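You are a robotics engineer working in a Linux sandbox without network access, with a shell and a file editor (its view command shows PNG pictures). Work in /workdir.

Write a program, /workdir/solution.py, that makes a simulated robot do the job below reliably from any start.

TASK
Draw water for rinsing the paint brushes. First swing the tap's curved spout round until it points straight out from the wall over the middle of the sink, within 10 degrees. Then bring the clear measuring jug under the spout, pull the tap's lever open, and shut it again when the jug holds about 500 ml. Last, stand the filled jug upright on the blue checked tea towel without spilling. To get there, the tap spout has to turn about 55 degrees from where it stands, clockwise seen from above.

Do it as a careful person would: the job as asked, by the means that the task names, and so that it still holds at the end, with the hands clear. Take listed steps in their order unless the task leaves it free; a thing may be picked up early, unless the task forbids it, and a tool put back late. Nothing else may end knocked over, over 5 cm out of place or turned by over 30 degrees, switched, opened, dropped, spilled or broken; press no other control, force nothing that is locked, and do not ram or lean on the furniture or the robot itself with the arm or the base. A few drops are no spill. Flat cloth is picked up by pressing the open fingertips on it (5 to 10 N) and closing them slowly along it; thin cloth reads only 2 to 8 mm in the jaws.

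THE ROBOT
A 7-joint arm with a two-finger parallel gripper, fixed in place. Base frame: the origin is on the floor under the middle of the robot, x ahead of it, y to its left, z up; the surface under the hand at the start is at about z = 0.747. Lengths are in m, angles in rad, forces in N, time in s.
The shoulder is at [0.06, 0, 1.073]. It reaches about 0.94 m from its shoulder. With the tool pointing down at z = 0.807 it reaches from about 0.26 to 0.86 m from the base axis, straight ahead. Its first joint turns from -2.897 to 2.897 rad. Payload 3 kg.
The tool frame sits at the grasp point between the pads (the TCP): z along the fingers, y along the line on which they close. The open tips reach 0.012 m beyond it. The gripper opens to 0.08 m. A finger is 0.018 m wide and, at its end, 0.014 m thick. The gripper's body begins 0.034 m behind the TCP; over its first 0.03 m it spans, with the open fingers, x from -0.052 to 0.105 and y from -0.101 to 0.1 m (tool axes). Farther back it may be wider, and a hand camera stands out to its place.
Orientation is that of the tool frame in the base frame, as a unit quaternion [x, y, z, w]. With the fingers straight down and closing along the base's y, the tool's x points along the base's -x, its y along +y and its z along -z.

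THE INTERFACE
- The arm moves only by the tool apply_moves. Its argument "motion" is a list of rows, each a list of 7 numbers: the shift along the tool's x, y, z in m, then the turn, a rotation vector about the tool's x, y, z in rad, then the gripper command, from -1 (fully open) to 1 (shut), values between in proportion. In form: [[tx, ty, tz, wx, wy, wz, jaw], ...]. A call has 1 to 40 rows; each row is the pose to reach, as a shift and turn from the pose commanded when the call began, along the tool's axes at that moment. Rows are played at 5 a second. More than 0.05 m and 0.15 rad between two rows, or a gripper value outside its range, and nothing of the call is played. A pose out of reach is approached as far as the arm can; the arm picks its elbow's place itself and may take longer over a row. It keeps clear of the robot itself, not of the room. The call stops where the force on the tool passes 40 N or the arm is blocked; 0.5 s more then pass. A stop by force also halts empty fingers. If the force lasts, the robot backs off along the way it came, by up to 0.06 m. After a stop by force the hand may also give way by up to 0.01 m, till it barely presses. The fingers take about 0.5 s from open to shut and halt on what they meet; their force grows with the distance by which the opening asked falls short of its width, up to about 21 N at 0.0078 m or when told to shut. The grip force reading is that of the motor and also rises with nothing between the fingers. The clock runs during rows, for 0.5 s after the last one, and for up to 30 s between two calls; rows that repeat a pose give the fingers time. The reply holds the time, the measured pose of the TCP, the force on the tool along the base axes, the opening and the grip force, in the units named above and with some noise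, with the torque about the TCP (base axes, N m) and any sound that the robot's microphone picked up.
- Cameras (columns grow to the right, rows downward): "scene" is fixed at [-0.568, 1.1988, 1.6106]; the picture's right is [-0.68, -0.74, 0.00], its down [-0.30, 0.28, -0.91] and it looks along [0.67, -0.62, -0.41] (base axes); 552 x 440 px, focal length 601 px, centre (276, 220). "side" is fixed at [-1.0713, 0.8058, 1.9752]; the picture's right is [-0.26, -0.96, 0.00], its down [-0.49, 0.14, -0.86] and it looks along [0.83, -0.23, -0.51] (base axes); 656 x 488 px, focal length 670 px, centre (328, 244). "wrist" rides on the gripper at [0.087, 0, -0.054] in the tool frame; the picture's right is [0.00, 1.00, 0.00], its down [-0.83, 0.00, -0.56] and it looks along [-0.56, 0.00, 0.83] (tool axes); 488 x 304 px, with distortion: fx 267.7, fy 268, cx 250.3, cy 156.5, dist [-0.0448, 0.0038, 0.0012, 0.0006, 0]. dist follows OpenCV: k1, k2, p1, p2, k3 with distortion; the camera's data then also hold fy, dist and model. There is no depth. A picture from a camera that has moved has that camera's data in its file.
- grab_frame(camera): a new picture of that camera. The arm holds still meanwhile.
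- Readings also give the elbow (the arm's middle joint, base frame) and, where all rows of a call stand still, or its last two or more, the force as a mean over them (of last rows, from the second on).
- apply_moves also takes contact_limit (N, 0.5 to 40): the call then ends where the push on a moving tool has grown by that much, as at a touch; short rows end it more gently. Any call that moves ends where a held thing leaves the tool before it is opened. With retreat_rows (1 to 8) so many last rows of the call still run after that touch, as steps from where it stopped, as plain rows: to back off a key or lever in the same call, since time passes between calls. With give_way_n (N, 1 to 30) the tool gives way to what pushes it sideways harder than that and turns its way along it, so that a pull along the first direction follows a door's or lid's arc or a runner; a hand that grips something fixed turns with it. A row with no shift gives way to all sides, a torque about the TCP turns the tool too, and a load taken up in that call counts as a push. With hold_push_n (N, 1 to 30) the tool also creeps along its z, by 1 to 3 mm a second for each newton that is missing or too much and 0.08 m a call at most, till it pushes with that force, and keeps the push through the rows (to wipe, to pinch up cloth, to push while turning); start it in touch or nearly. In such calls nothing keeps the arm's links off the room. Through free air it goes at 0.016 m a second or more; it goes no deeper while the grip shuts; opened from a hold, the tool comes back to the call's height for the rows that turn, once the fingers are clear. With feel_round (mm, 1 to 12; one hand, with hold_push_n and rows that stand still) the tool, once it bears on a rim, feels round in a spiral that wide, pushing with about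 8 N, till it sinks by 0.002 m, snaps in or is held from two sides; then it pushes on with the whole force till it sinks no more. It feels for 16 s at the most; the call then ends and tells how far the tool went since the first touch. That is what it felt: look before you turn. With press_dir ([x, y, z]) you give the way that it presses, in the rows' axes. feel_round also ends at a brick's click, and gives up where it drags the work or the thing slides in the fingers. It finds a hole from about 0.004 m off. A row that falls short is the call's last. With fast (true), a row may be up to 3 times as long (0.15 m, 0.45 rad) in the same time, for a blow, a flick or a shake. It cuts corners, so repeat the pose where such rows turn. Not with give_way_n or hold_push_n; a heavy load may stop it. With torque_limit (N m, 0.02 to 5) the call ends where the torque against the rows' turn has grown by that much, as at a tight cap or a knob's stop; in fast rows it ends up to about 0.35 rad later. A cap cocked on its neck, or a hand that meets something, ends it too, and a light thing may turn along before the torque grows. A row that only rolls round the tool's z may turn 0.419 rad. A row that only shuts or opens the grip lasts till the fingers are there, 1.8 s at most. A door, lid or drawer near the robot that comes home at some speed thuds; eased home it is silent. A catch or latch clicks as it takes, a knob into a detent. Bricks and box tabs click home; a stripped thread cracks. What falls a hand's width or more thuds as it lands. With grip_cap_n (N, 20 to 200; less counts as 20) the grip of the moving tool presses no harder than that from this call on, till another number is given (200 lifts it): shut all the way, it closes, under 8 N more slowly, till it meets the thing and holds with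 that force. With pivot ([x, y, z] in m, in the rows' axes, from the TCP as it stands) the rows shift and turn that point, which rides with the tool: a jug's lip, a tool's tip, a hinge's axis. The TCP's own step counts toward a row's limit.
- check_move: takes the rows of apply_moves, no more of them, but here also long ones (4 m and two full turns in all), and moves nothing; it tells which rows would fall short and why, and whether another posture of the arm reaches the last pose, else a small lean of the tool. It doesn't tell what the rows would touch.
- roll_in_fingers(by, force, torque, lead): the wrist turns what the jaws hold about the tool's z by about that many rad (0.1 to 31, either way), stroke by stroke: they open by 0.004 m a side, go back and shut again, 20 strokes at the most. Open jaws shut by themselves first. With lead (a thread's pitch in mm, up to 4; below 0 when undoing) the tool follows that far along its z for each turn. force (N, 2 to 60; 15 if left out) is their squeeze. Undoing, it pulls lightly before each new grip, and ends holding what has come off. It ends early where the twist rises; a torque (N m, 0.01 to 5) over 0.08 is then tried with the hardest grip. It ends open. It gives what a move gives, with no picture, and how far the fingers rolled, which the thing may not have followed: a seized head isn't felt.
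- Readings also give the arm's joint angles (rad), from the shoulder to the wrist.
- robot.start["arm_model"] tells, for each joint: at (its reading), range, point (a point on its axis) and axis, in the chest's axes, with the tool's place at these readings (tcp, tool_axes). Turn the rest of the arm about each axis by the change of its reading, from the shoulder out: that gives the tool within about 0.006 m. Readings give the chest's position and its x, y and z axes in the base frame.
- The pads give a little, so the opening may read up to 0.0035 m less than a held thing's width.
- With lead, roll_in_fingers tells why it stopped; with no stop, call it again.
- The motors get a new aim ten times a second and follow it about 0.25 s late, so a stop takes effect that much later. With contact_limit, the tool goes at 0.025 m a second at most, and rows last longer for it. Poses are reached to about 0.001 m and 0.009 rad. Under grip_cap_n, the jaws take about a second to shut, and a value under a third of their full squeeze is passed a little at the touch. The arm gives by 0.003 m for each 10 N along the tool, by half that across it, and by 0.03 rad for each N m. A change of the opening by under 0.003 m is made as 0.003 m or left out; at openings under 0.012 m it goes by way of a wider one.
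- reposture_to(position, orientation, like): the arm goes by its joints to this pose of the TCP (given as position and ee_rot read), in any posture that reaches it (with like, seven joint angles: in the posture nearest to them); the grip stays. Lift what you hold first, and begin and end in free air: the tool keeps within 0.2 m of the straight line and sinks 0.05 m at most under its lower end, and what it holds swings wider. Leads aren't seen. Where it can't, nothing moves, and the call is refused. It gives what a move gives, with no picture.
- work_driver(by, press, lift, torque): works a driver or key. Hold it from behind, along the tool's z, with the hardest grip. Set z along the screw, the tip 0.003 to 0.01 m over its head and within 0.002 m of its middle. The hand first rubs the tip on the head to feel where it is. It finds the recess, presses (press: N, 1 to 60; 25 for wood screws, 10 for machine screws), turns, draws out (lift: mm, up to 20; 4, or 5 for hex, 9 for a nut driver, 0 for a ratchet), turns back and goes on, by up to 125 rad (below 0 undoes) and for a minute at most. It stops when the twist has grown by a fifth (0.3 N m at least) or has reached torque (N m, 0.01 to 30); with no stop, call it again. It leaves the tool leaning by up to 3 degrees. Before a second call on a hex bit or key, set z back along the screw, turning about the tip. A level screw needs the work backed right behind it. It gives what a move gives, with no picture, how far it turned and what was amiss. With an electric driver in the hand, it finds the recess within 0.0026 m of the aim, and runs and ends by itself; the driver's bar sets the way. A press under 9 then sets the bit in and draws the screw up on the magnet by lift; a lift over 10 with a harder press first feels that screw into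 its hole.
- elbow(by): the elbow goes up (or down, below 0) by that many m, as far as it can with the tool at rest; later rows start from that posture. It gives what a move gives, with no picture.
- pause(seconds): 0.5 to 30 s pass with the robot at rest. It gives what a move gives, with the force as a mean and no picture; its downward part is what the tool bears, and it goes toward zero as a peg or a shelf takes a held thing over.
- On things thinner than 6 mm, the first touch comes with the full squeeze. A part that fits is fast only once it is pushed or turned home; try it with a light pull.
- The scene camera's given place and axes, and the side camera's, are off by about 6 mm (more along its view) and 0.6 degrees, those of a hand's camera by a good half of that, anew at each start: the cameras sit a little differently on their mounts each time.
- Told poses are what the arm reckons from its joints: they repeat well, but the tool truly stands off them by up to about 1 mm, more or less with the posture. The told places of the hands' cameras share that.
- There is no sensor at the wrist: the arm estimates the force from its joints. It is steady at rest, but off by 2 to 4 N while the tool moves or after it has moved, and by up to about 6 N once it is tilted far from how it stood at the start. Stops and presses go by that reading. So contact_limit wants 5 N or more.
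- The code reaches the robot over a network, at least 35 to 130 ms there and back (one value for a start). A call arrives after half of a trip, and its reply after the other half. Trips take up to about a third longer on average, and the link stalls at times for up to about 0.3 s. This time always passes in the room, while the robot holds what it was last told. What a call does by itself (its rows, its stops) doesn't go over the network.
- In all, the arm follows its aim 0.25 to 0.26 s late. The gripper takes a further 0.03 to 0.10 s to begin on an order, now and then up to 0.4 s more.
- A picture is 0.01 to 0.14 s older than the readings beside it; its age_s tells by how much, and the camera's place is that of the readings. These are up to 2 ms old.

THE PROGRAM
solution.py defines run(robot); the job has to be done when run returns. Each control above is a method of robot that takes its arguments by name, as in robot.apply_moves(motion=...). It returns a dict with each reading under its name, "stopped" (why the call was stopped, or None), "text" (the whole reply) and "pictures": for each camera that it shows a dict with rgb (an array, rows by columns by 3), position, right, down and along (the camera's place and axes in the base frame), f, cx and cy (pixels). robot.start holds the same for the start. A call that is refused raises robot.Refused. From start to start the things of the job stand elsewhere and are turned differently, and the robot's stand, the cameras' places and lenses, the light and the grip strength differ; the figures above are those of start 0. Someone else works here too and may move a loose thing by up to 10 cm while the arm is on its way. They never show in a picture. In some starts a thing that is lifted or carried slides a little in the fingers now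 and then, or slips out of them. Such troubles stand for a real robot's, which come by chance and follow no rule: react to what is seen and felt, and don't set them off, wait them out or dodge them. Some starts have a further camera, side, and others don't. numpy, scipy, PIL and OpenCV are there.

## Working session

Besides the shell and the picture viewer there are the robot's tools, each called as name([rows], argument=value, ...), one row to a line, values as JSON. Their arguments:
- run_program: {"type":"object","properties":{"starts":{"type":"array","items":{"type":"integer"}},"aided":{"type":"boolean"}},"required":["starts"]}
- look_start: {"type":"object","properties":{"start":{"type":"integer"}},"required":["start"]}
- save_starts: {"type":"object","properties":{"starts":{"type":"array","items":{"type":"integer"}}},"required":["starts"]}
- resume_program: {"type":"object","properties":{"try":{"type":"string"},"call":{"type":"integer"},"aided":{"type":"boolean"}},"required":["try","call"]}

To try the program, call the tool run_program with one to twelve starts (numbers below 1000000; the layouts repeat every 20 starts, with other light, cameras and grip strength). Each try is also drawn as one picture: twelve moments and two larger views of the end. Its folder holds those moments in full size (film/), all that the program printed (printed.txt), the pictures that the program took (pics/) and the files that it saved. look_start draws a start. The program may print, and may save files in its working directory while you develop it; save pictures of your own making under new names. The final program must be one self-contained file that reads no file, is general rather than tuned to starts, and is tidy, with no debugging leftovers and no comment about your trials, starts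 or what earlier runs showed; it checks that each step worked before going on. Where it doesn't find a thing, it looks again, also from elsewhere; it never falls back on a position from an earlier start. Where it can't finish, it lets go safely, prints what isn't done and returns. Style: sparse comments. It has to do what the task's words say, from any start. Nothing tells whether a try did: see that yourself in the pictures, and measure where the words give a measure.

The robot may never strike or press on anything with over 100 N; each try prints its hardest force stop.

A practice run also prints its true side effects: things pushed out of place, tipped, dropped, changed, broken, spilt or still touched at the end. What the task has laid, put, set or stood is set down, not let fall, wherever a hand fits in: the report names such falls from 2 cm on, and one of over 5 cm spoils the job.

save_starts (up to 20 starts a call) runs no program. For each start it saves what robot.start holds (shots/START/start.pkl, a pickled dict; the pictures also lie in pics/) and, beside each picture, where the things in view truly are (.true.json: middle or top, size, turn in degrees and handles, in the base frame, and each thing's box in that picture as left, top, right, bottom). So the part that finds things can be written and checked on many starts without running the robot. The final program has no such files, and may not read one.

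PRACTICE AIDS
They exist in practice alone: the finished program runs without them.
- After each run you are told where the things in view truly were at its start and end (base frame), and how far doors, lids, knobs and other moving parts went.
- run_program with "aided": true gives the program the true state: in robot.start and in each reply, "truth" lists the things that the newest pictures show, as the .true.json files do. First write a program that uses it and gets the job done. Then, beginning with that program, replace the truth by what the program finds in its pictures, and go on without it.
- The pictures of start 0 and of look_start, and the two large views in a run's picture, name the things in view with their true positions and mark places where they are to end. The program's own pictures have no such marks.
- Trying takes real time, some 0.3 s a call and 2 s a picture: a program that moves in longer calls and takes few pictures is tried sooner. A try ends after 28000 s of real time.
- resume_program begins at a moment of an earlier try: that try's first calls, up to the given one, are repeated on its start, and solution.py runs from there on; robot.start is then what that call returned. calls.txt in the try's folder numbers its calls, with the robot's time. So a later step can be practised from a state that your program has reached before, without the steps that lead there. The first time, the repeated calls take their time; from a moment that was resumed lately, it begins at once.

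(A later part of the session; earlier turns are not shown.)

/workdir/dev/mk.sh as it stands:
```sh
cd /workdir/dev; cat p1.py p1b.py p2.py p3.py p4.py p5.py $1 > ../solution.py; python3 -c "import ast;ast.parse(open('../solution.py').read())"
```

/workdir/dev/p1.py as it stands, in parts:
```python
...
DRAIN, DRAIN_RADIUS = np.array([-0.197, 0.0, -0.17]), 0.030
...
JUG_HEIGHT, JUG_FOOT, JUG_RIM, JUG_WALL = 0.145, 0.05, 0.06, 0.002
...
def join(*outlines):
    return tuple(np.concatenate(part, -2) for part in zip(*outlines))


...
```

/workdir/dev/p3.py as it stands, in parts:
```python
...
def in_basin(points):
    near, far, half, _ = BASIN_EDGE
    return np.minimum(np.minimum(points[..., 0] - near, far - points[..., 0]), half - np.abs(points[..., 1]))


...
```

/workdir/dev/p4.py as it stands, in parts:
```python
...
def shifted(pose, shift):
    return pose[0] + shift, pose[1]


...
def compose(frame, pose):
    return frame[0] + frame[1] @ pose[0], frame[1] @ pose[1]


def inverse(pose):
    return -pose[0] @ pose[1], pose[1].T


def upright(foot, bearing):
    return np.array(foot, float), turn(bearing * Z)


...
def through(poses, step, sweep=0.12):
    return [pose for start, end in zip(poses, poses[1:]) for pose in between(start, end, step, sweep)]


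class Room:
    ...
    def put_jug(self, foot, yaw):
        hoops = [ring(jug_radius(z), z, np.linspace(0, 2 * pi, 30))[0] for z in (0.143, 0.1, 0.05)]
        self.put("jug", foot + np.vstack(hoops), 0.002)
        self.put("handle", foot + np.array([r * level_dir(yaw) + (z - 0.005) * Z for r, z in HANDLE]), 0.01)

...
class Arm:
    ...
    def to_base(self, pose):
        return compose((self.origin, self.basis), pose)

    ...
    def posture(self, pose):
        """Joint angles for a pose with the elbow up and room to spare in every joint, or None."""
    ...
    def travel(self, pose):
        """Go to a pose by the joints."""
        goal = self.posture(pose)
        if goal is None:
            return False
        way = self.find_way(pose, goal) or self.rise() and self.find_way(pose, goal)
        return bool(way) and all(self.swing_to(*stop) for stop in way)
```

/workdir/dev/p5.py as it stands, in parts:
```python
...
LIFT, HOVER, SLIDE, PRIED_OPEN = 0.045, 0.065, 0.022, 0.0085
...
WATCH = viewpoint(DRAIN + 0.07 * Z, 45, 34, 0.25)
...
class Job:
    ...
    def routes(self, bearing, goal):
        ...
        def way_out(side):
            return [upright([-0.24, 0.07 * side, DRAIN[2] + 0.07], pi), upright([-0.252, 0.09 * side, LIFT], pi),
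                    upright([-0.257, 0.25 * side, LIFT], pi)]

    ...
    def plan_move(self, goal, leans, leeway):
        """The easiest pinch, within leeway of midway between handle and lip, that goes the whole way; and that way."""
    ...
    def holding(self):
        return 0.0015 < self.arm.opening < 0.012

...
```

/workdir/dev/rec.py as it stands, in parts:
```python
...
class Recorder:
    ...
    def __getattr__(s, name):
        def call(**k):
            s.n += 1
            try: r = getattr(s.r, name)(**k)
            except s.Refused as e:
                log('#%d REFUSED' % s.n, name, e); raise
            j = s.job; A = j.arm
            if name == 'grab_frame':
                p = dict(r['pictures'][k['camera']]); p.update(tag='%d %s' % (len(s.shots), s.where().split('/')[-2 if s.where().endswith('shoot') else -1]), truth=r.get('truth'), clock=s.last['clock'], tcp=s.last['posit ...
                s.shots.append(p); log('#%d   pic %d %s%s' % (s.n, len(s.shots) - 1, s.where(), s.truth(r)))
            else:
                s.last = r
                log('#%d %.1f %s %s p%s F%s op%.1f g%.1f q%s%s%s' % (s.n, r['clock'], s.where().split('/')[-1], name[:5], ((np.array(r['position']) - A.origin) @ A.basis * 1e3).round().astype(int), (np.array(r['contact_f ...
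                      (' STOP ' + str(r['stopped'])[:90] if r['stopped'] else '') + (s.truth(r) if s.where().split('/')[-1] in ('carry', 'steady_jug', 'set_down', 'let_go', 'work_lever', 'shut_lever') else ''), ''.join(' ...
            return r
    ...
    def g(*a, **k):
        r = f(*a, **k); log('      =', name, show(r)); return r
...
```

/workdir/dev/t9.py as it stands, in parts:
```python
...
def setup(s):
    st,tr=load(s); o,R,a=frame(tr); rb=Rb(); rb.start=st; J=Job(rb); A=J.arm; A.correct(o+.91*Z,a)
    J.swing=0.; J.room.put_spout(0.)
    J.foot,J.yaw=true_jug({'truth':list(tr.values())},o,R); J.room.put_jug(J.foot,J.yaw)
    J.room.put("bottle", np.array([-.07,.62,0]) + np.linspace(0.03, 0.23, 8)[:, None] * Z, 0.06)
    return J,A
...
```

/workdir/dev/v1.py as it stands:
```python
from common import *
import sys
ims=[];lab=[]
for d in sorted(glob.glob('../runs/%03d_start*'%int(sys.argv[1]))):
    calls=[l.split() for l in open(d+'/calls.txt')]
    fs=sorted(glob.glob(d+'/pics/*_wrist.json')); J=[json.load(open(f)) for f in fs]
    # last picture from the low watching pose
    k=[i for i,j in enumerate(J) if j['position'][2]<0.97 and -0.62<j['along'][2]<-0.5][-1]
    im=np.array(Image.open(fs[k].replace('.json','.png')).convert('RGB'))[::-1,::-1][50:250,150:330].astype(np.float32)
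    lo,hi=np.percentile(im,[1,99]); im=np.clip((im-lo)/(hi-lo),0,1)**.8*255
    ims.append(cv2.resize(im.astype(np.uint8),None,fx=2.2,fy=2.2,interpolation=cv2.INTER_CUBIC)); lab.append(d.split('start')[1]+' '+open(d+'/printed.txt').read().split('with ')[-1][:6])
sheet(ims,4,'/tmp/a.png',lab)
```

```bash
cd /workdir/dev; python3 - <<'E'
def sub(f,a,b):
    s=open(f).read(); assert s.count(a)==1,(f,a,s.count(a)); open(f,'w').write(s.replace(a,b))
sub('p5.py',"return 0.0015 < self.arm.opening < 0.012","return 0.0015 < self.arm.opening < PRIED_OPEN")
sub('p5.py',"DRAIN[2] + 0.07], pi), upright([-0.252","DRAIN[2] + LIFT], pi), upright([-0.252")
E
head -12 t9.py; sh mk.sh; nproc; (for g in "1 0 3 4" "2 7 8 12" "3 14 16 17"; do python3 t22.py $g > /tmp/t22_${g%% *}.txt 2>&1 & done; wait); cat /tmp/t22_[123].txt
```

```text
from dv import *
class Rb:
    Refused=Exception
def setup(s):
    st,tr=load(s); o,R,a=frame(tr); rb=Rb(); rb.start=st; J=Job(rb); A=J.arm; A.correct(o+.91*Z,a)
    J.swing=0.; J.room.put_spout(0.)
    J.foot,J.yaw=true_jug({'truth':list(tr.values())},o,R); J.room.put_jug(J.foot,J.yaw)
    J.room.put("bottle", np.array([-.07,.62,0]) + np.linspace(0.03, 0.23, 8)[:, None] * Z, 0.06)
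    return J,A
if __name__=='__main__':
    J,A=setup(16); print(A.shoulder,A.low,A.high); print(A.posture(spout_grip(radians(55))), A.posture(backed(spout_grip(radians(55)),.04)))
    J,A=setup(10); print(A.shoulder,J.foot,np.degrees(J.yaw))
2
0 2 | sink 4 4 S25,0s,4 S19,0s,3 S19,0s,3 4 3 2 S13,0s,4 S19,0s,2 3 S19,0s,2 3 2 | towel 2 2 2 watch 46
3 2 | sink 4 4 4 3 S25,0s,2 S19,0s,4 4 S27,0s,3 4 S13,0s,3 3 S19,0s,3 3 4 | towel 2 2 2 watch 46
4 2 | sink 4 4 3 4 3 S13,0s,2 3 2 4 S8,0s,3 2 2 4 2 | towel 2 2 2 watch 46
7 2 | sink 4 4 2 2 4 4 3 S19,0s,2 3 4 4 S19,0s,3 3 2 | towel 2 2 2 watch 46
8 S13,1s,2 | sink 4 4 4 4 S19,0s,4 2 4 4 S13,0s,4 4 3 4 4 3 | towel 2 2 2 watch 46
12 2 | sink 4 4 S19,0s,4 2 4 4 S25,0s,4 2 3 2 4 2 S19,0s,3 2 | towel 2 2 2 watch 46
14 2 | sink 4 4 3 2 S19,0s,4 4 S19,0s,3 S19,0s,2 S25,0s,4 4 S25,0s,3 4 4 2 | towel 2 2 2 watch 46
16 2 | sink 4 4 S13,0s,4 S19,0s,2 S27,0s,3 2 4 2 3 4 4 3 3 S13,0s,3 | towel 2 2 2 watch 46
17 2 | sink 4 4 4 2 4 S19,0s,3 S19,0s,4 S19,0s,3 S19,0s,4 4 S19,0s,3 S8,0s,3 2 2 | towel 2 2 2 watch 46
```

```bash
cd /workdir/dev; cat > t51.py <<'E'
from t9 import *
import sys
TOWEL=np.array([-.347,.553,.004])
for s in map(int,sys.argv[1:]):
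    J,A=setup(s)
    def swing_to(pose,joints):
        A.aim=A.to_base(pose); A.reading=dict(A.reading); A.reading['joint angles']=joints; return True
    def follow(poses,jaw=None,**k):
        q=A.posture(poses[-1]); return swing_to(poses[-1],A.reading['joint angles'] if q is None else q)
    A.swing_to,A.follow=swing_to,follow; bad=[]; n=0; noplan=[]
    for yaw in range(0,360,15):
        J.foot=DRAIN.copy(); J.yaw=radians(yaw); J.room.put_jug(J.foot,J.yaw)
        plan=J.plan_move(TOWEL,[0,10],48)
        if plan is None: noplan.append(yaw); continue
        if yaw%60: continue
        pinch=compose(upright(DRAIN,plan[0]),plan[1])
        for pose in through([pinch,shifted(pinch,LIFT*Z)]+plan[2],0.05)[::2]:
            swing_to(pose,A.posture(pose)); foot=compose(pose,inverse(plan[1]))[0]
            rise=(DRAIN[2] if in_basin(foot)>0 else 0)+JUG_HEIGHT+.028-pose[0][2]
            if rise>0: follow([shifted(pose,rise*Z)])
            n+=1
            if not A.travel(WATCH): bad.append((yaw,pose[0].round(2).tolist()))
    print(s,n,'stuck',bad,'noplan',noplan,flush=True)
E
(python3 t51.py 0 3 4 7 8 > /tmp/a1.txt 2>&1 & python3 t51.py 12 14 16 17 > /tmp/a2.txt 2>&1; wait); cat /tmp/a1.txt /tmp/a2.txt | cut -c1-400
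```

```text
0 78 stuck [] noplan []
3 84 stuck [] noplan []
4 78 stuck [] noplan []
7 78 stuck [] noplan []
8 78 stuck [] noplan []
12 78 stuck [] noplan []
14 84 stuck [] noplan []
16 78 stuck [] noplan []
17 84 stuck [] noplan []
```

```bash
cd /workdir/dev; sh mk.sh; awk 'length>120{print FILENAME": "FNR}' ../solution.py; python3 -m pyflakes ../solution.py 2>&1 | head; grep -nE "pickle|open\(|truth|debug|trial|start [0-9]" ../solution.py; diff final_v2.py ../solution.py | grep -c '^[<>]'; cp ../solution.py final_v3.py
```

```text
python3.13: No module named pyflakes
49
```

run_program(starts=[300,301,302,303,304,305,306,307,308,309])

```text
start 300: the program ran to its end; ended at 198 s after 141 calls; force stops 0; side effects: none; picture: runs/042_start300/film.png
truly, at the start (base frame, m): tap spout middle [0.67, 0.438, 1.182], turned to 55.0 degrees (shut 0.0, open 60.0); measuring jug middle [0.344, 0.711, 0.982], turned 119.0 degrees; tea towel middle [0.021, 0.655, 0.913], its own corners [[0.22, 0.692, 0.911], [0.215, 0.694, 0.913], [0.211, 0.689, 0.914], [0.208, 0.686, 0.916]], 26% lying open
truly, at the end (base frame, m): tap spout middle [0.602, 0.459, 1.182], turned to 0.5 degrees (shut 0.0, open 60.0); measuring jug middle [0.005, 0.667, 0.986], turned 150.0 degrees; tea towel middle [0.021, 0.655, 0.913], its own corners [[0.22, 0.692, 0.911], [0.215, 0.694, 0.913], [0.211, 0.689, 0.914], [0.208, 0.686, 0.916]], 26% lying open; spray bottle trigger middle [0.194, 0.878, 1.135], turned to -0.0 degrees (shut 0.0, open 20.0); spray bottle middle [0.168, 0.904, 1.045], turned 135.0 degrees
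truly, parts that move: tap spout turns from 0 (shut) to 60 (open) degrees: 55 at the start, 0.5 to 55 on the way, 0.5 at the end; tap lever turns from 0 (shut) to 40 (open) degrees: -0 at the start, -0 to 28 on the way, -0 at the end; spray bottle trigger turns from 0 (shut) to 20 (open) degrees: -0 at the start, -0 to -0 on the way, -0 at the end
Done: the jug stands on the towel with 502 ml, the spout is 0 degrees off straight.

start 301: the program ran to its end; ended at 192 s after 144 calls; force stops 0; side effects: none; picture: runs/042_start301/film.png
truly, at the start (base frame, m): tap spout middle [0.67, 0.438, 1.182], turned to 55.0 degrees (shut 0.0, open 60.0); measuring jug middle [0.125, 0.546, 0.982], turned 139.0 degrees; tea towel middle [0.021, 0.655, 0.913], its own corners [[0.22, 0.692, 0.911], [0.215, 0.694, 0.913], [0.211, 0.689, 0.914], [0.208, 0.686, 0.916]], 26% lying open
truly, at the end (base frame, m): tap spout middle [0.601, 0.46, 1.182], turned to 0.2 degrees (shut 0.0, open 60.0); measuring jug middle [0.006, 0.668, 0.986], turned 150.0 degrees; tea towel middle [0.021, 0.655, 0.913], its own corners [[0.22, 0.692, 0.911], [0.215, 0.694, 0.913], [0.211, 0.689, 0.914], [0.208, 0.686, 0.916]], 26% lying open; spray bottle middle [0.168, 0.904, 1.045], turned 135.0 degrees
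truly, parts that move: tap spout turns from 0 (shut) to 60 (open) degrees: 55 at the start, 0.2 to 55 on the way, 0.2 at the end; tap lever turns from 0 (shut) to 40 (open) degrees: -0 at the start, -0 to 27.5 on the way, -0 at the end; spray bottle trigger turns from 0 (shut) to 20 (open) degrees: -0 at the start, -0 to -0 on the way, -0 at the end
Done: the jug stands on the towel with 488 ml, the spout is 0 degrees off straight.

start 302: the program ran to its end; ended at 192 s after 136 calls; force stops 0; side effects: none; picture: runs/042_start302/film.png
truly, at the start (base frame, m): tap spout middle [0.67, 0.438, 1.182], turned to 55.0 degrees (shut 0.0, open 60.0); measuring jug middle [0.315, 0.687, 0.982], turned -167.0 degrees; tea towel middle [0.021, 0.655, 0.913], its own corners [[0.22, 0.692, 0.911], [0.215, 0.694, 0.913], [0.211, 0.689, 0.914], [0.208, 0.686, 0.916]], 26% lying open
truly, at the end (base frame, m): tap spout middle [0.602, 0.459, 1.182], turned to 0.7 degrees (shut 0.0, open 60.0); measuring jug middle [0.011, 0.652, 0.986], turned -143.0 degrees; tea towel middle [0.021, 0.655, 0.913], its own corners [[0.22, 0.692, 0.911], [0.215, 0.694, 0.913], [0.211, 0.689, 0.914], [0.208, 0.686, 0.916]], 26% lying open; spray bottle trigger middle [0.194, 0.878, 1.135], turned to -0.0 degrees (shut 0.0, open 20.0); spray bottle middle [0.168, 0.904, 1.045], turned 135.0 degrees
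truly, parts that move: tap spout turns from 0 (shut) to 60 (open) degrees: 55 at the start, 0.7 to 55 on the way, 0.7 at the end; tap lever turns from 0 (shut) to 40 (open) degrees: -0 at the start, -0 to 27.8 on the way, 0 at the end; spray bottle trigger turns from 0 (shut) to 20 (open) degrees: -0 at the start, -0 to -0 on the way, -0 at the end
Done: the jug stands on the towel with 498 ml, the spout is 1 degrees off straight.

start 303: the program ran to its end; ended at 193 s after 149 calls; force stops 0; side effects: none; picture: runs/042_start303/film.png
truly, at the start (base frame, m): tap spout middle [0.634, 0.473, 1.182], turned to 55.0 degrees (shut 0.0, open 60.0); measuring jug middle [0.133, 0.537, 0.982], turned 28.0 degrees; tea towel middle [-0.014, 0.69, 0.913], its own corners [[0.184, 0.728, 0.911], [0.18, 0.73, 0.913], [0.176, 0.724, 0.914], [0.172, 0.721, 0.916]], 26% lying open
truly, at the end (base frame, m): tap spout middle [0.566, 0.495, 1.182], turned to 0.3 degrees (shut 0.0, open 60.0); measuring jug middle [-0.004, 0.707, 0.986], turned 40.0 degrees; tea towel middle [-0.014, 0.69, 0.913], its own corners [[0.184, 0.728, 0.911], [0.18, 0.73, 0.913], [0.176, 0.724, 0.914], [0.172, 0.721, 0.916]], 26% lying open; spray bottle trigger middle [0.159, 0.913, 1.135], turned to -0.0 degrees (shut 0.0, open 20.0); spray bottle middle [0.133, 0.939, 1.045], turned 135.0 degrees
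truly, parts that move: tap spout turns from 0 (shut) to 60 (open) degrees: 55 at the start, 0.3 to 55 on the way, 0.3 at the end; tap lever turns from 0 (shut) to 40 (open) degrees: -0 at the start, -0 to 26.8 on the way, -0 at the end; spray bottle trigger turns from 0 (shut) to 20 (open) degrees: -0 at the start, -0 to -0 on the way, -0 at the end
Done: the jug stands on the towel with 498 ml, the spout is 0 degrees off straight.

start 304: the program ran to its end; ended at 217 s after 164 calls; force stops 0; side effects: none; picture: runs/042_start304/film.png
truly, at the start (base frame, m): tap spout middle [0.705, 0.403, 1.182], turned to 55.0 degrees (shut 0.0, open 60.0); measuring jug middle [0.345, 0.654, 0.982], turned 138.0 degrees; tea towel middle [0.056, 0.62, 0.913], its own corners [[0.255, 0.657, 0.911], [0.25, 0.659, 0.913], [0.247, 0.654, 0.914], [0.243, 0.65, 0.916]], 26% lying open; spray bottle trigger middle [0.23, 0.842, 1.135], turned to -0.0 degrees (shut 0.0, open 20.0)
truly, at the end (base frame, m): tap spout middle [0.636, 0.424, 1.182], turned to -0.1 degrees (shut 0.0, open 60.0); measuring jug middle [0.042, 0.63, 0.986], turned 170.0 degrees; tea towel middle [0.056, 0.62, 0.913], its own corners [[0.255, 0.657, 0.911], [0.25, 0.659, 0.913], [0.247, 0.654, 0.914], [0.243, 0.65, 0.916]], 26% lying open; spray bottle trigger middle [0.23, 0.842, 1.135], turned to -0.0 degrees (shut 0.0, open 20.0); spray bottle middle [0.204, 0.868, 1.045], turned 135.0 degrees
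truly, parts that move: tap spout turns from 0 (shut) to 60 (open) degrees: 55 at the start, -0.1 to 55 on the way, -0.1 at the end; spray bottle trigger turns from 0 (shut) to 20 (open) degrees: -0 at the start, -0 to -0 on the way, -0 at the end; tap lever turns from 0 (shut) to 40 (open) degrees: -0 at the start, -0 to 28.3 on the way, -0 at the end
Done: the jug stands on the towel with 496 ml, the spout is 0 degrees off straight.

start 305: the program ran to its end; ended at 208 s after 148 calls; force stops 0; side effects: none; picture: runs/042_start305/film.png
truly, at the start (base frame, m): tap spout middle [0.67, 0.438, 1.182], turned to 55.0 degrees (shut 0.0, open 60.0); measuring jug middle [0.347, 0.73, 0.982], turned 59.0 degrees; tea towel middle [0.021, 0.655, 0.913], its own corners [[0.22, 0.692, 0.911], [0.215, 0.694, 0.913], [0.211, 0.689, 0.914], [0.208, 0.686, 0.916]], 26% lying open
truly, at the end (base frame, m): tap spout middle [0.602, 0.459, 1.182], turned to 0.9 degrees (shut 0.0, open 60.0); measuring jug middle [0.034, 0.669, 0.986], turned 43.0 degrees; tea towel middle [0.021, 0.655, 0.913], its own corners [[0.22, 0.692, 0.911], [0.215, 0.694, 0.913], [0.211, 0.689, 0.914], [0.208, 0.686, 0.916]], 26% lying open; spray bottle trigger middle [0.194, 0.878, 1.135], turned to -0.0 degrees (shut 0.0, open 20.0); spray bottle middle [0.168, 0.904, 1.045], turned 135.0 degrees
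truly, parts that move: tap spout turns from 0 (shut) to 60 (open) degrees: 55 at the start, 0.9 to 55 on the way, 0.9 at the end; tap lever turns from 0 (shut) to 40 (open) degrees: -0 at the start, -0 to 27.4 on the way, -0 at the end; spray bottle trigger turns from 0 (shut) to 20 (open) degrees: -0 at the start, -0 to -0 on the way, -0 at the end
Done: the jug stands on the towel with 498 ml, the spout is 0 degrees off straight.

start 306: the program ran to its end; ended at 190 s after 145 calls; force stops 0; side effects: none; picture: runs/042_start306/film.png
truly, at the start (base frame, m): tap spout middle [0.705, 0.403, 1.182], turned to 55.0 degrees (shut 0.0, open 60.0); measuring jug middle [0.225, 0.508, 0.982], turned -62.0 degrees; tea towel middle [0.056, 0.62, 0.913], its own corners [[0.255, 0.657, 0.911], [0.25, 0.659, 0.913], [0.247, 0.654, 0.914], [0.243, 0.65, 0.916]], 26% lying open
truly, at the end (base frame, m): tap spout middle [0.637, 0.424, 1.182], turned to 0.4 degrees (shut 0.0, open 60.0); measuring jug middle [0.066, 0.616, 0.986], turned -45.0 degrees; tea towel middle [0.056, 0.62, 0.913], its own corners [[0.255, 0.657, 0.911], [0.25, 0.659, 0.913], [0.247, 0.654, 0.914], [0.243, 0.65, 0.916]], 26% lying open; spray bottle trigger middle [0.23, 0.842, 1.135], turned to -0.0 degrees (shut 0.0, open 20.0); spray bottle middle [0.204, 0.868, 1.045], turned 135.0 degrees
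truly, parts that move: tap spout turns from 0 (shut) to 60 (open) degrees: 55 at the start, 0.4 to 55 on the way, 0.4 at the end; tap lever turns from 0 (shut) to 40 (open) degrees: -0 at the start, -0 to 27.7 on the way, -0 at the end; spray bottle trigger turns from 0 (shut) to 20 (open) degrees: -0 at the start, -0 to -0 on the way, -0 at the end
Done: the jug stands on the towel with 500 ml, the spout is 0 degrees off straight.

start 307: the program ran to its end; ended at 227 s after 163 calls; force stops 0; side effects: none; picture: runs/042_start307/film.png
truly, at the start (base frame, m): tap spout middle [0.733, -0.214, 1.182], turned to 55.0 degrees (shut 0.0, open 60.0); measuring jug middle [0.505, 0.232, 0.982], turned 107.0 degrees; tea towel middle [0.428, 0.398, 0.913], its own corners [[0.595, 0.284, 0.911], [0.593, 0.289, 0.913], [0.586, 0.288, 0.914], [0.582, 0.288, 0.916]], 26% lying open
truly, at the end (base frame, m): tap spout middle [0.7, -0.15, 1.182], turned to -0.1 degrees (shut 0.0, open 60.0); measuring jug middle [0.42, 0.411, 0.986], turned 160.0 degrees; tea towel middle [0.428, 0.398, 0.913], its own corners [[0.595, 0.284, 0.911], [0.593, 0.289, 0.913], [0.586, 0.288, 0.914], [0.581, 0.288, 0.916]], 26% lying open; spray bottle trigger middle [0.708, 0.434, 1.135], turned to -0.0 degrees (shut 0.0, open 20.0); spray bottle middle [0.708, 0.47, 1.045], turned 90.0 degrees
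truly, parts that move: tap spout turns from 0 (shut) to 60 (open) degrees: 55 at the start, -0.2 to 55 on the way, -0.1 at the end; tap lever turns from 0 (shut) to 40 (open) degrees: -0 at the start, -0 to 27.7 on the way, -0 at the end; spray bottle trigger turns from 0 (shut) to 20 (open) degrees: -0 at the start, -0 to -0 on the way, -0 at the end
Done: the jug stands on the towel with 490 ml, the spout is 0 degrees off straight.

start 308: the program ran to its end; ended at 212 s after 155 calls; force stops 0; side effects: none; picture: runs/042_start308/film.png
truly, at the start (base frame, m): tap spout middle [0.67, 0.509, 1.182], turned to 55.0 degrees (shut 0.0, open 60.0); measuring jug middle [0.389, 0.814, 0.982], turned -12.0 degrees; tea towel middle [0.021, 0.726, 0.913], its own corners [[0.22, 0.763, 0.911], [0.215, 0.765, 0.913], [0.211, 0.76, 0.914], [0.208, 0.756, 0.916]], 26% lying open
truly, at the end (base frame, m): tap spout middle [0.602, 0.53, 1.182], turned to 0.4 degrees (shut 0.0, open 60.0); measuring jug middle [0.03, 0.74, 0.986], turned 37.0 degrees; tea towel middle [0.021, 0.726, 0.913], its own corners [[0.22, 0.763, 0.911], [0.215, 0.765, 0.913], [0.211, 0.76, 0.914], [0.208, 0.756, 0.916]], 26% lying open; spray bottle trigger middle [0.194, 0.948, 1.135], turned to -0.0 degrees (shut 0.0, open 20.0); spray bottle middle [0.168, 0.974, 1.045], turned 135.0 degrees
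truly, parts that move: tap spout turns from 0 (shut) to 60 (open) degrees: 55 at the start, 0.4 to 55 on the way, 0.4 at the end; tap lever turns from 0 (shut) to 40 (open) degrees: -0 at the start, -0 to 27.7 on the way, -0 at the end; spray bottle trigger turns from 0 (shut) to 20 (open) degrees: -0 at the start, -0 to -0 on the way, -0 at the end
Done: the jug stands on the towel with 498 ml, the spout is 0 degrees off straight.

start 309: the program ran to its end; ended at 187 s after 142 calls; force stops 0; side effects: none; picture: runs/042_start309/film.png
truly, at the start (base frame, m): tap spout middle [0.733, -0.214, 1.182], turned to 55.0 degrees (shut 0.0, open 60.0); measuring jug middle [0.642, 0.223, 0.982], turned 105.0 degrees; tea towel middle [0.428, 0.398, 0.913], its own corners [[0.595, 0.284, 0.911], [0.593, 0.289, 0.913], [0.586, 0.288, 0.914], [0.582, 0.288, 0.916]], 26% lying open
truly, at the end (base frame, m): tap spout middle [0.7, -0.15, 1.182], turned to -0.1 degrees (shut 0.0, open 60.0); measuring jug middle [0.422, 0.415, 0.986], turned 130.0 degrees; tea towel middle [0.428, 0.398, 0.913], its own corners [[0.595, 0.284, 0.911], [0.593, 0.289, 0.913], [0.586, 0.288, 0.914], [0.582, 0.288, 0.916]], 26% lying open; spray bottle trigger middle [0.708, 0.433, 1.135], turned to -0.0 degrees (shut 0.0, open 20.0); spray bottle middle [0.708, 0.47, 1.045], turned 90.0 degrees
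truly, parts that move: tap spout turns from 0 (shut) to 60 (open) degrees: 55 at the start, -0.1 to 55 on the way, -0.1 at the end; tap lever turns from 0 (shut) to 40 (open) degrees: -0 at the start, -0 to 28 on the way, -0 at the end; spray bottle trigger turns from 0 (shut) to 20 (open) degrees: -0 at the start, -0 to -0 on the way, -0 at the end
Done: the jug stands on the towel with 496 ml, the spout is 0 degrees off straight.
```

```bash
cd /workdir/dev; cmp final_v3.py ../solution.py && echo "solution.py is the clean final build"; ls -d ../runs/04[2-9]* | tr '\n' ' '; python3 v1.py 042; cp /tmp/a.png /tmp/a042.png
```

```text
solution.py is the clean final build
../runs/042_start300 ../runs/042_start301 ../runs/042_start302 ../runs/042_start303 ../runs/042_start304 ../runs/042_start305 ../runs/042_start306 ../runs/042_start307 ../runs/042_start308 ../runs/042_start309 
```

View /tmp/a042.png

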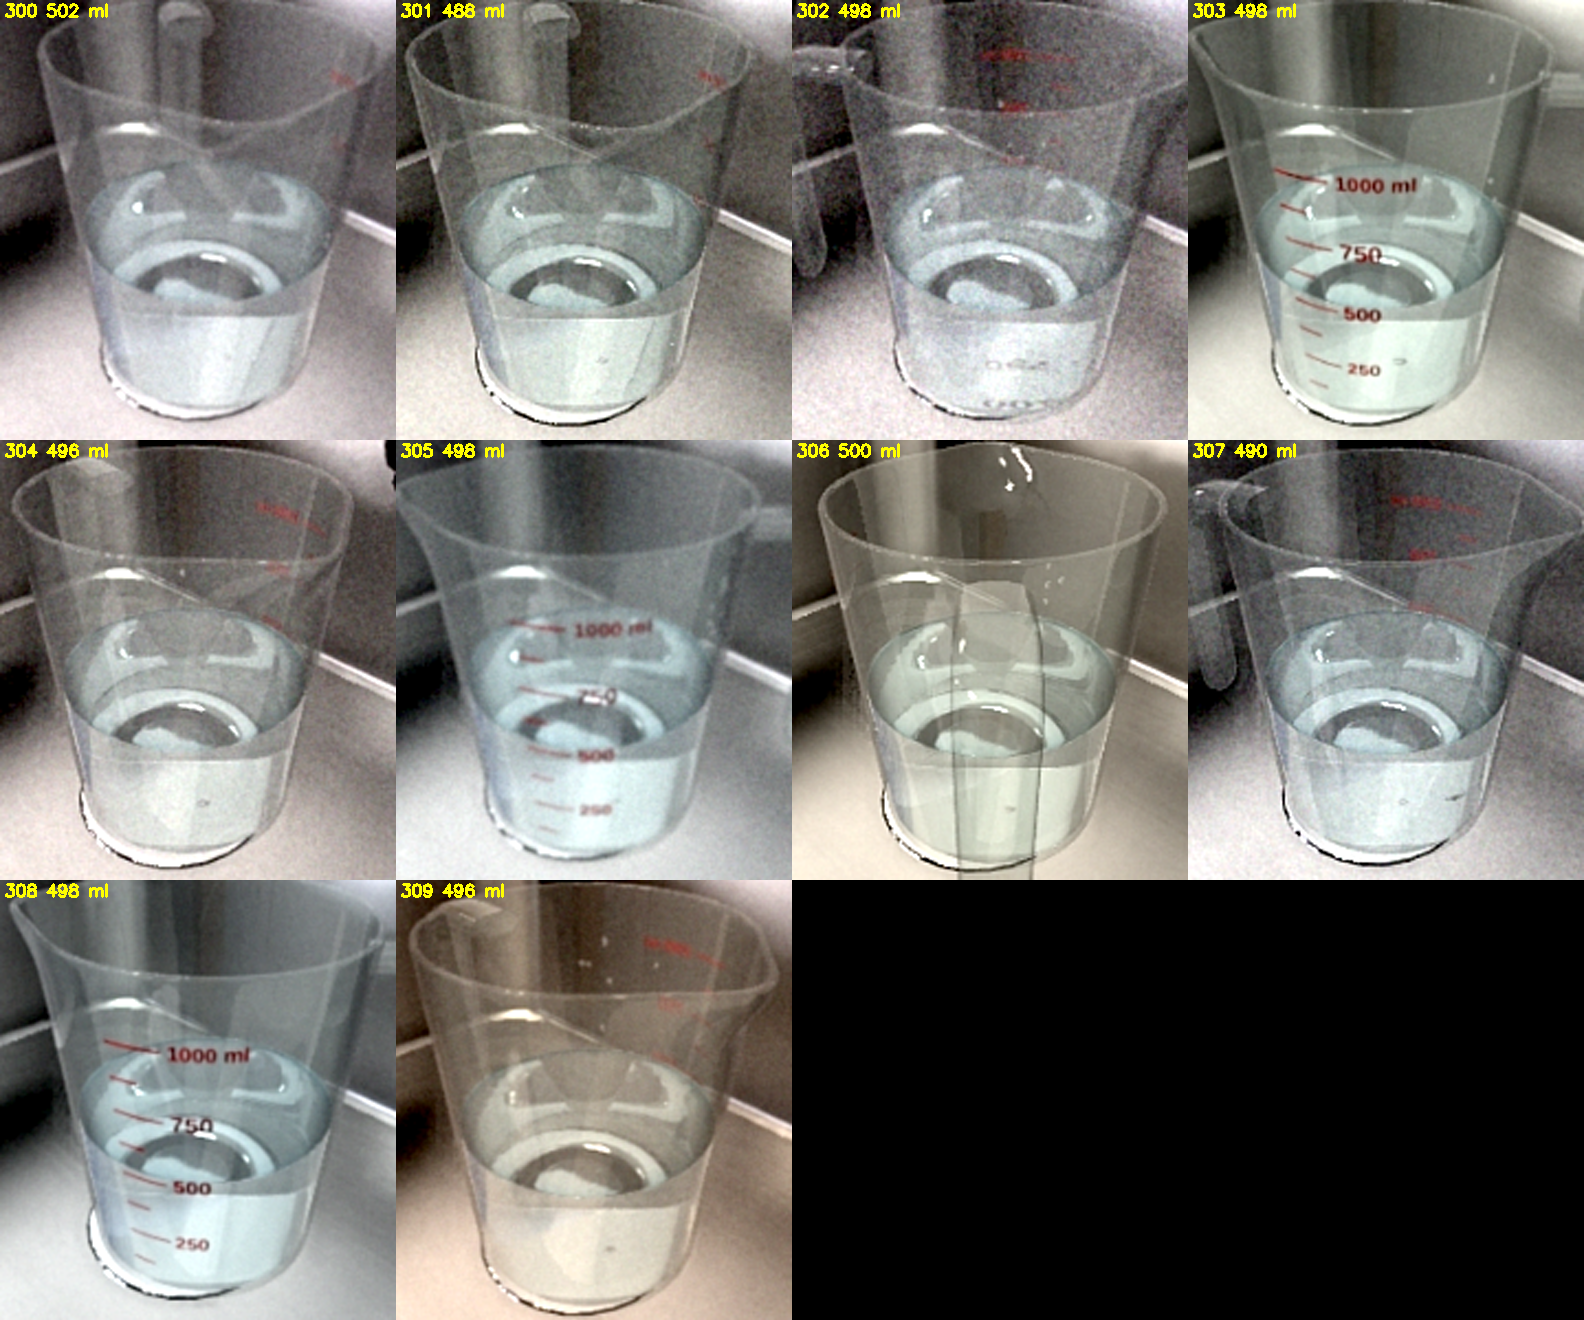

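run_program(starts=[310,311,312,313,314,315,316,317,318,319])

```text
start 310: the program ran to its end; ended at 251 s after 173 calls; force stops 0; side effects: none; picture: runs/043_start310/film.png
truly, at the start (base frame, m): tap spout middle [0.634, 0.473, 1.182], turned to 55.0 degrees (shut 0.0, open 60.0); measuring jug middle [0.329, 0.808, 0.982], turned -159.0 degrees; tea towel middle [-0.014, 0.69, 0.913], its own corners [[0.184, 0.728, 0.911], [0.18, 0.73, 0.913], [0.176, 0.724, 0.914], [0.172, 0.721, 0.916]], 26% lying open
truly, at the end (base frame, m): tap spout middle [0.566, 0.495, 1.182], turned to -0.1 degrees (shut 0.0, open 60.0); measuring jug middle [-0.031, 0.693, 0.986], turned -163.0 degrees; tea towel middle [-0.014, 0.69, 0.913], its own corners [[0.184, 0.728, 0.911], [0.18, 0.73, 0.913], [0.176, 0.724, 0.914], [0.172, 0.721, 0.916]], 26% lying open; spray bottle trigger middle [0.159, 0.913, 1.135], turned to -0.0 degrees (shut 0.0, open 20.0); spray bottle middle [0.133, 0.939, 1.045], turned 135.0 degrees
truly, parts that move: tap spout turns from 0 (shut) to 60 (open) degrees: 55 at the start, -0.1 to 55 on the way, -0.1 at the end; tap lever turns from 0 (shut) to 40 (open) degrees: -0 at the start, -0 to 28.2 on the way, -0 at the end; spray bottle trigger turns from 0 (shut) to 20 (open) degrees: -0 at the start, -0 to -0 on the way, -0 at the end
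Done: the jug stands on the towel with 500 ml, the spout is 0 degrees off straight.

start 311: the program ran to its end; ended at 201 s after 143 calls; force stops 0; side effects: none; picture: runs/043_start311/film.png
truly, at the start (base frame, m): tap spout middle [0.67, 0.509, 1.182], turned to 55.0 degrees (shut 0.0, open 60.0); measuring jug middle [0.282, 0.812, 0.982], turned -8.0 degrees; tea towel middle [0.021, 0.726, 0.913], its own corners [[0.22, 0.763, 0.911], [0.215, 0.765, 0.913], [0.211, 0.76, 0.914], [0.208, 0.756, 0.916]], 26% lying open
truly, at the end (base frame, m): tap spout middle [0.601, 0.53, 1.182], turned to 0.2 degrees (shut 0.0, open 60.0); measuring jug middle [0.037, 0.737, 0.986], turned 16.0 degrees; tea towel middle [0.021, 0.726, 0.913], its own corners [[0.22, 0.763, 0.911], [0.215, 0.765, 0.913], [0.211, 0.76, 0.914], [0.208, 0.756, 0.916]], 26% lying open; spray bottle trigger middle [0.194, 0.948, 1.135], turned to -0.0 degrees (shut 0.0, open 20.0); spray bottle middle [0.168, 0.974, 1.045], turned 135.0 degrees
truly, parts that move: tap spout turns from 0 (shut) to 60 (open) degrees: 55 at the start, 0.2 to 55 on the way, 0.2 at the end; tap lever turns from 0 (shut) to 40 (open) degrees: -0 at the start, -0 to 27.2 on the way, -0 at the end; spray bottle trigger turns from 0 (shut) to 20 (open) degrees: -0 at the start, -0 to -0 on the way, -0 at the end
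Done: the jug stands on the towel with 500 ml, the spout is 0 degrees off straight.

start 312: the program ran to its end; ended at 191 s after 144 calls; force stops 0; side effects: none; picture: runs/043_start312/film.png
truly, at the start (base frame, m): tap spout middle [0.833, -0.163, 1.182], turned to 55.0 degrees (shut 0.0, open 60.0); measuring jug middle [0.726, 0.325, 0.982], turned 177.0 degrees; tea towel middle [0.528, 0.449, 0.913], its own corners [[0.694, 0.335, 0.911], [0.693, 0.339, 0.913], [0.686, 0.338, 0.914], [0.681, 0.338, 0.916]], 26% lying open
truly, at the end (base frame, m): tap spout middle [0.8, -0.101, 1.182], turned to 0.7 degrees (shut 0.0, open 60.0); measuring jug middle [0.518, 0.452, 0.986], turned -173.0 degrees; tea towel middle [0.528, 0.449, 0.913], its own corners [[0.694, 0.335, 0.911], [0.693, 0.339, 0.913], [0.686, 0.338, 0.914], [0.681, 0.338, 0.916]], 26% lying open; spray bottle trigger middle [0.808, 0.484, 1.135], turned to -0.0 degrees (shut 0.0, open 20.0); spray bottle middle [0.808, 0.52, 1.045], turned 90.0 degrees
truly, parts that move: tap spout turns from 0 (shut) to 60 (open) degrees: 55 at the start, 0.7 to 55 on the way, 0.7 at the end; tap lever turns from 0 (shut) to 40 (open) degrees: -0 at the start, -0 to 27.5 on the way, -0 at the end; spray bottle trigger turns from 0 (shut) to 20 (open) degrees: -0 at the start, -0 to -0 on the way, -0 at the end
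Done: the jug stands on the towel with 494 ml, the spout is 0 degrees off straight.

start 313: the program ran to its end; ended at 187 s after 141 calls; force stops 0; side effects: none; picture: runs/043_start313/film.png
truly, at the start (base frame, m): tap spout middle [0.67, 0.438, 1.182], turned to 55.0 degrees (shut 0.0, open 60.0); measuring jug middle [0.363, 0.752, 0.982], turned 121.0 degrees; tea towel middle [0.021, 0.655, 0.913], its own corners [[0.22, 0.692, 0.911], [0.215, 0.694, 0.913], [0.211, 0.689, 0.914], [0.208, 0.686, 0.916]], 26% lying open
truly, at the end (base frame, m): tap spout middle [0.601, 0.459, 1.182], turned to 0.2 degrees (shut 0.0, open 60.0); measuring jug middle [0.006, 0.668, 0.986], turned 150.0 degrees; tea towel middle [0.021, 0.655, 0.913], its own corners [[0.22, 0.692, 0.911], [0.215, 0.694, 0.913], [0.211, 0.689, 0.914], [0.208, 0.686, 0.916]], 26% lying open; spray bottle trigger middle [0.194, 0.878, 1.135], turned to -0.0 degrees (shut 0.0, open 20.0); spray bottle middle [0.168, 0.904, 1.045], turned 135.0 degrees
truly, parts that move: tap spout turns from 0 (shut) to 60 (open) degrees: 55 at the start, 0.2 to 55 on the way, 0.2 at the end; tap lever turns from 0 (shut) to 40 (open) degrees: -0 at the start, -0 to 27.3 on the way, -0 at the end; spray bottle trigger turns from 0 (shut) to 20 (open) degrees: -0 at the start, -0 to -0 on the way, -0 at the end
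Done: the jug stands on the towel with 500 ml, the spout is 0 degrees off straight.

start 314: the program ran to its end; ended at 191 s after 134 calls; force stops 0; side effects: none; picture: runs/043_start314/film.png
truly, at the start (base frame, m): tap spout middle [0.733, -0.164, 1.182], turned to 55.0 degrees (shut 0.0, open 60.0); measuring jug middle [0.523, 0.272, 0.982], turned 152.0 degrees; tea towel middle [0.428, 0.448, 0.913], its own corners [[0.595, 0.334, 0.911], [0.593, 0.339, 0.913], [0.586, 0.338, 0.914], [0.582, 0.338, 0.916]], 26% lying open
truly, at the end (base frame, m): tap spout middle [0.7, -0.1, 1.182], turned to 0.3 degrees (shut 0.0, open 60.0); measuring jug middle [0.418, 0.455, 0.986], turned 175.0 degrees; tea towel middle [0.428, 0.448, 0.913], its own corners [[0.595, 0.334, 0.911], [0.593, 0.339, 0.913], [0.586, 0.338, 0.914], [0.582, 0.338, 0.916]], 26% lying open; spray bottle middle [0.708, 0.52, 1.045], turned 90.0 degrees
truly, parts that move: tap spout turns from 0 (shut) to 60 (open) degrees: 55 at the start, 0.3 to 55 on the way, 0.3 at the end; tap lever turns from 0 (shut) to 40 (open) degrees: -0 at the start, -0 to 28.9 on the way, -0 at the end; spray bottle trigger turns from 0 (shut) to 20 (open) degrees: -0 at the start, -0 to -0 on the way, -0 at the end
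Done: the jug stands on the towel with 494 ml, the spout is 0 degrees off straight.

start 315: the program ran to its end; ended at 191 s after 147 calls; force stops 0; side effects: none; picture: runs/043_start315/film.png
truly, at the start (base frame, m): tap spout middle [0.634, 0.473, 1.182], turned to 55.0 degrees (shut 0.0, open 60.0); measuring jug middle [0.287, 0.733, 0.982], turned -92.0 degrees; tea towel middle [-0.014, 0.69, 0.913], its own corners [[0.184, 0.728, 0.911], [0.18, 0.73, 0.913], [0.176, 0.724, 0.914], [0.172, 0.721, 0.916]], 26% lying open
truly, at the end (base frame, m): tap spout middle [0.566, 0.494, 1.182], turned to 0.6 degrees (shut 0.0, open 60.0); measuring jug middle [-0.003, 0.686, 0.986], turned -40.0 degrees; tea towel middle [-0.014, 0.69, 0.913], its own corners [[0.184, 0.728, 0.911], [0.18, 0.73, 0.913], [0.176, 0.724, 0.914], [0.172, 0.721, 0.916]], 26% lying open; spray bottle trigger middle [0.159, 0.913, 1.135], turned to -0.0 degrees (shut 0.0, open 20.0); spray bottle middle [0.133, 0.939, 1.045], turned 135.0 degrees
truly, parts that move: tap spout turns from 0 (shut) to 60 (open) degrees: 55 at the start, 0.6 to 55 on the way, 0.6 at the end; tap lever turns from 0 (shut) to 40 (open) degrees: -0 at the start, -0 to 27.3 on the way, -0 at the end; spray bottle trigger turns from 0 (shut) to 20 (open) degrees: -0 at the start, -0 to -0 on the way, -0 at the end
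Done: the jug stands on the towel with 502 ml, the spout is 0 degrees off straight.

start 316: the program ran to its end; ended at 222 s after 166 calls; force stops 0; side effects: none; picture: runs/043_start316/film.png
truly, at the start (base frame, m): tap spout middle [0.74, 0.438, 1.182], turned to 55.0 degrees (shut 0.0, open 60.0); measuring jug middle [0.35, 0.75, 0.982], turned 105.0 degrees; tea towel middle [0.092, 0.655, 0.913], its own corners [[0.29, 0.692, 0.911], [0.286, 0.694, 0.913], [0.282, 0.689, 0.914], [0.278, 0.686, 0.916]], 26% lying open
truly, at the end (base frame, m): tap spout middle [0.672, 0.459, 1.182], turned to 0.3 degrees (shut 0.0, open 60.0); measuring jug middle [0.077, 0.663, 0.986], turned 173.0 degrees; tea towel middle [0.092, 0.655, 0.913], its own corners [[0.29, 0.692, 0.911], [0.286, 0.694, 0.913], [0.282, 0.689, 0.914], [0.278, 0.686, 0.916]], 26% lying open; spray bottle middle [0.239, 0.904, 1.045], turned 135.0 degrees
truly, parts that move: tap spout turns from 0 (shut) to 60 (open) degrees: 55 at the start, 0.3 to 55 on the way, 0.3 at the end; tap lever turns from 0 (shut) to 40 (open) degrees: -0 at the start, -0 to 27.4 on the way, -0 at the end; spray bottle trigger turns from 0 (shut) to 20 (open) degrees: -0 at the start, -0 to -0 on the way, -0 at the end
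Done: the jug stands on the towel with 490 ml, the spout is 0 degrees off straight.

start 317: the program ran to its end; ended at 231 s after 167 calls; force stops 1, the hardest at 40 N; side effects: none; picture: runs/043_start317/film.png
truly, at the start (base frame, m): tap spout middle [0.733, -0.114, 1.182], turned to 55.0 degrees (shut 0.0, open 60.0); measuring jug middle [0.747, 0.371, 0.982], turned -127.0 degrees; tea towel middle [0.428, 0.498, 0.913], its own corners [[0.595, 0.384, 0.911], [0.593, 0.389, 0.913], [0.586, 0.388, 0.914], [0.582, 0.388, 0.916]], 26% lying open; spray bottle trigger middle [0.708, 0.533, 1.135], turned to -0.0 degrees (shut 0.0, open 20.0)
truly, at the end (base frame, m): tap spout middle [0.7, -0.051, 1.182], turned to 0.4 degrees (shut 0.0, open 60.0); measuring jug middle [0.437, 0.488, 0.986], turned -76.0 degrees; tea towel middle [0.428, 0.498, 0.913], its own corners [[0.595, 0.384, 0.911], [0.593, 0.389, 0.913], [0.586, 0.388, 0.914], [0.582, 0.388, 0.916]], 26% lying open; spray bottle trigger middle [0.708, 0.533, 1.135], turned to -0.0 degrees (shut 0.0, open 20.0); spray bottle middle [0.708, 0.57, 1.045], turned 90.0 degrees
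truly, parts that move: tap spout turns from 0 (shut) to 60 (open) degrees: 55 at the start, 0.4 to 55 on the way, 0.4 at the end; spray bottle trigger turns from 0 (shut) to 20 (open) degrees: -0 at the start, -0 to -0 on the way, -0 at the end; tap lever turns from 0 (shut) to 40 (open) degrees: -0 at the start, -0 to 27.8 on the way, -0 at the end
Done: the jug stands on the towel with 507 ml, the spout is 1 degrees off straight.

start 318: the program ran to its end; ended at 218 s after 162 calls; force stops 0; side effects: none; picture: runs/043_start318/film.png
truly, at the start (base frame, m): tap spout middle [0.67, 0.438, 1.182], turned to 55.0 degrees (shut 0.0, open 60.0); measuring jug middle [0.258, 0.74, 0.982], turned -38.0 degrees; tea towel middle [0.021, 0.655, 0.913], its own corners [[0.22, 0.692, 0.911], [0.215, 0.694, 0.913], [0.211, 0.689, 0.914], [0.208, 0.686, 0.916]], 26% lying open
truly, at the end (base frame, m): tap spout middle [0.602, 0.459, 1.182], turned to 0.4 degrees (shut 0.0, open 60.0); measuring jug middle [0.035, 0.659, 0.986], turned -12.0 degrees; tea towel middle [0.021, 0.655, 0.913], its own corners [[0.22, 0.692, 0.911], [0.215, 0.694, 0.913], [0.211, 0.689, 0.914], [0.208, 0.686, 0.916]], 26% lying open; spray bottle trigger middle [0.194, 0.878, 1.135], turned to -0.0 degrees (shut 0.0, open 20.0); spray bottle middle [0.168, 0.904, 1.045], turned 135.0 degrees
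truly, parts that move: tap spout turns from 0 (shut) to 60 (open) degrees: 55 at the start, 0.4 to 55 on the way, 0.4 at the end; tap lever turns from 0 (shut) to 40 (open) degrees: -0 at the start, -0 to 27.7 on the way, -0 at the end; spray bottle trigger turns from 0 (shut) to 20 (open) degrees: -0 at the start, -0 to -0 on the way, -0 at the end
Done: the jug stands on the towel with 482 ml, the spout is 0 degrees off straight.

start 319: the program ran to its end; ended at 194 s after 136 calls; force stops 0; side effects: none; picture: runs/043_start319/film.png
truly, at the start (base frame, m): tap spout middle [0.67, 0.438, 1.182], turned to 55.0 degrees (shut 0.0, open 60.0); measuring jug middle [0.372, 0.743, 0.982], turned 126.0 degrees; tea towel middle [0.021, 0.655, 0.913], its own corners [[0.22, 0.692, 0.911], [0.215, 0.694, 0.913], [0.211, 0.689, 0.914], [0.208, 0.686, 0.916]], 26% lying open
truly, at the end (base frame, m): tap spout middle [0.601, 0.459, 1.182], turned to 0.2 degrees (shut 0.0, open 60.0); measuring jug middle [0.008, 0.67, 0.986], turned 150.0 degrees; tea towel middle [0.021, 0.655, 0.913], its own corners [[0.22, 0.692, 0.911], [0.215, 0.694, 0.913], [0.211, 0.689, 0.914], [0.208, 0.686, 0.916]], 26% lying open; spray bottle trigger middle [0.194, 0.878, 1.135], turned to -0.0 degrees (shut 0.0, open 20.0); spray bottle middle [0.168, 0.904, 1.045], turned 135.0 degrees
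truly, parts that move: tap spout turns from 0 (shut) to 60 (open) degrees: 55 at the start, 0.2 to 55 on the way, 0.2 at the end; tap lever turns from 0 (shut) to 40 (open) degrees: -0 at the start, -0 to 28 on the way, -0 at the end; spray bottle trigger turns from 0 (shut) to 20 (open) degrees: -0 at the start, -0 to -0 on the way, -0 at the end
Done: the jug stands on the towel with 507 ml, the spout is 0 degrees off straight.
```

```bash
cd /workdir/dev; python3 v1.py 043; cp /tmp/a.png /tmp/a043.png; cat > seq.py <<'E'
import glob,re,sys
for d in sorted(sum((glob.glob('../runs/%s_start*'%r) for r in sys.argv[1:]),[])):
    s=''.join({'apply_moves':'a','grab_frame':'g','reposture_to':'r','pause':'p'}[l.split()[-1]] for l in open(d+'/calls.txt'))
    # a grip: look from above, three moves, a picture; then the carry's moves and pictures up to the next travel
    print(d[-3:],[(m.start(1)+1,m.group(1)) for m in re.finditer(r'rgaaa(g[ag]*)(?=r|$)',s)])
E
python3 seq.py 042 043
```

```text
300 [(28, 'gagagagagagagaaaaaa'), (115, 'gagagagagagaaaaaa')]
301 [(28, 'gagagagagagaaaaaa'), (120, 'gagagagagagaaaa')]
302 [(28, 'gagagagagagagaaaa'), (112, 'gagagagagagaaaa')]
303 [(28, 'gagagagagagaaaa'), (123, 'gagagagagagaaaaaa')]
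304 [(28, 'gagagagagagaaaa'), (60, 'gagagaaaa'), (140, 'gagagagagagaaaa')]
305 [(32, 'gagagagagagagaaaa'), (124, 'gagagagagagaaaa')]
306 [(28, 'gagagagagagaaaa'), (121, 'gagagagagagaaaa')]
307 [(28, 'gagagagagagaaaa'), (59, 'gagagaaaa'), (139, 'gagagagagagaaaa')]
308 [(28, 'gagagaaaa'), (44, 'gagagagagagaaaa'), (131, 'gagagagagagaaaa')]
309 [(28, 'gagagagagagaaaa'), (116, 'gagagagagagaaaaaa')]
310 [(28, 'gagagaaaa'), (44, 'gagagagagagaaaa'), (127, 'gagagaaaaaa'), (147, 'gagagagagagaaaaaa')]
311 [(28, 'gagagagagagagaaaa'), (119, 'gagagagagagaaaa')]
312 [(28, 'gagagagagagaaaa'), (118, 'gagagagagagaaaaaa')]
313 [(28, 'gagagagagagagaaaa'), (117, 'gagagagagagaaaa')]
314 [(28, 'gagagagagagaaaa'), (110, 'gagagagagagaaaa')]
315 [(28, 'gagagagagagagaaaaaa'), (123, 'gagagagagagaaaa')]
316 [(28, 'gagagagagagagaaaa'), (60, 'gagagaaaa'), (140, 'gagagagagagaaaaaa')]
317 [(28, 'gagagagagagagaaaa'), (118, 'gaagaaaaaa'), (141, 'gagagagagagaaaaa')]
318 [(28, 'gagagagagagagaaaa'), (114, 'gagaaaaaa'), (136, 'gagagagagagaaaaaa')]
319 [(28, 'gagagagagagagaaaa'), (112, 'gagagagagagaaaa')]
```

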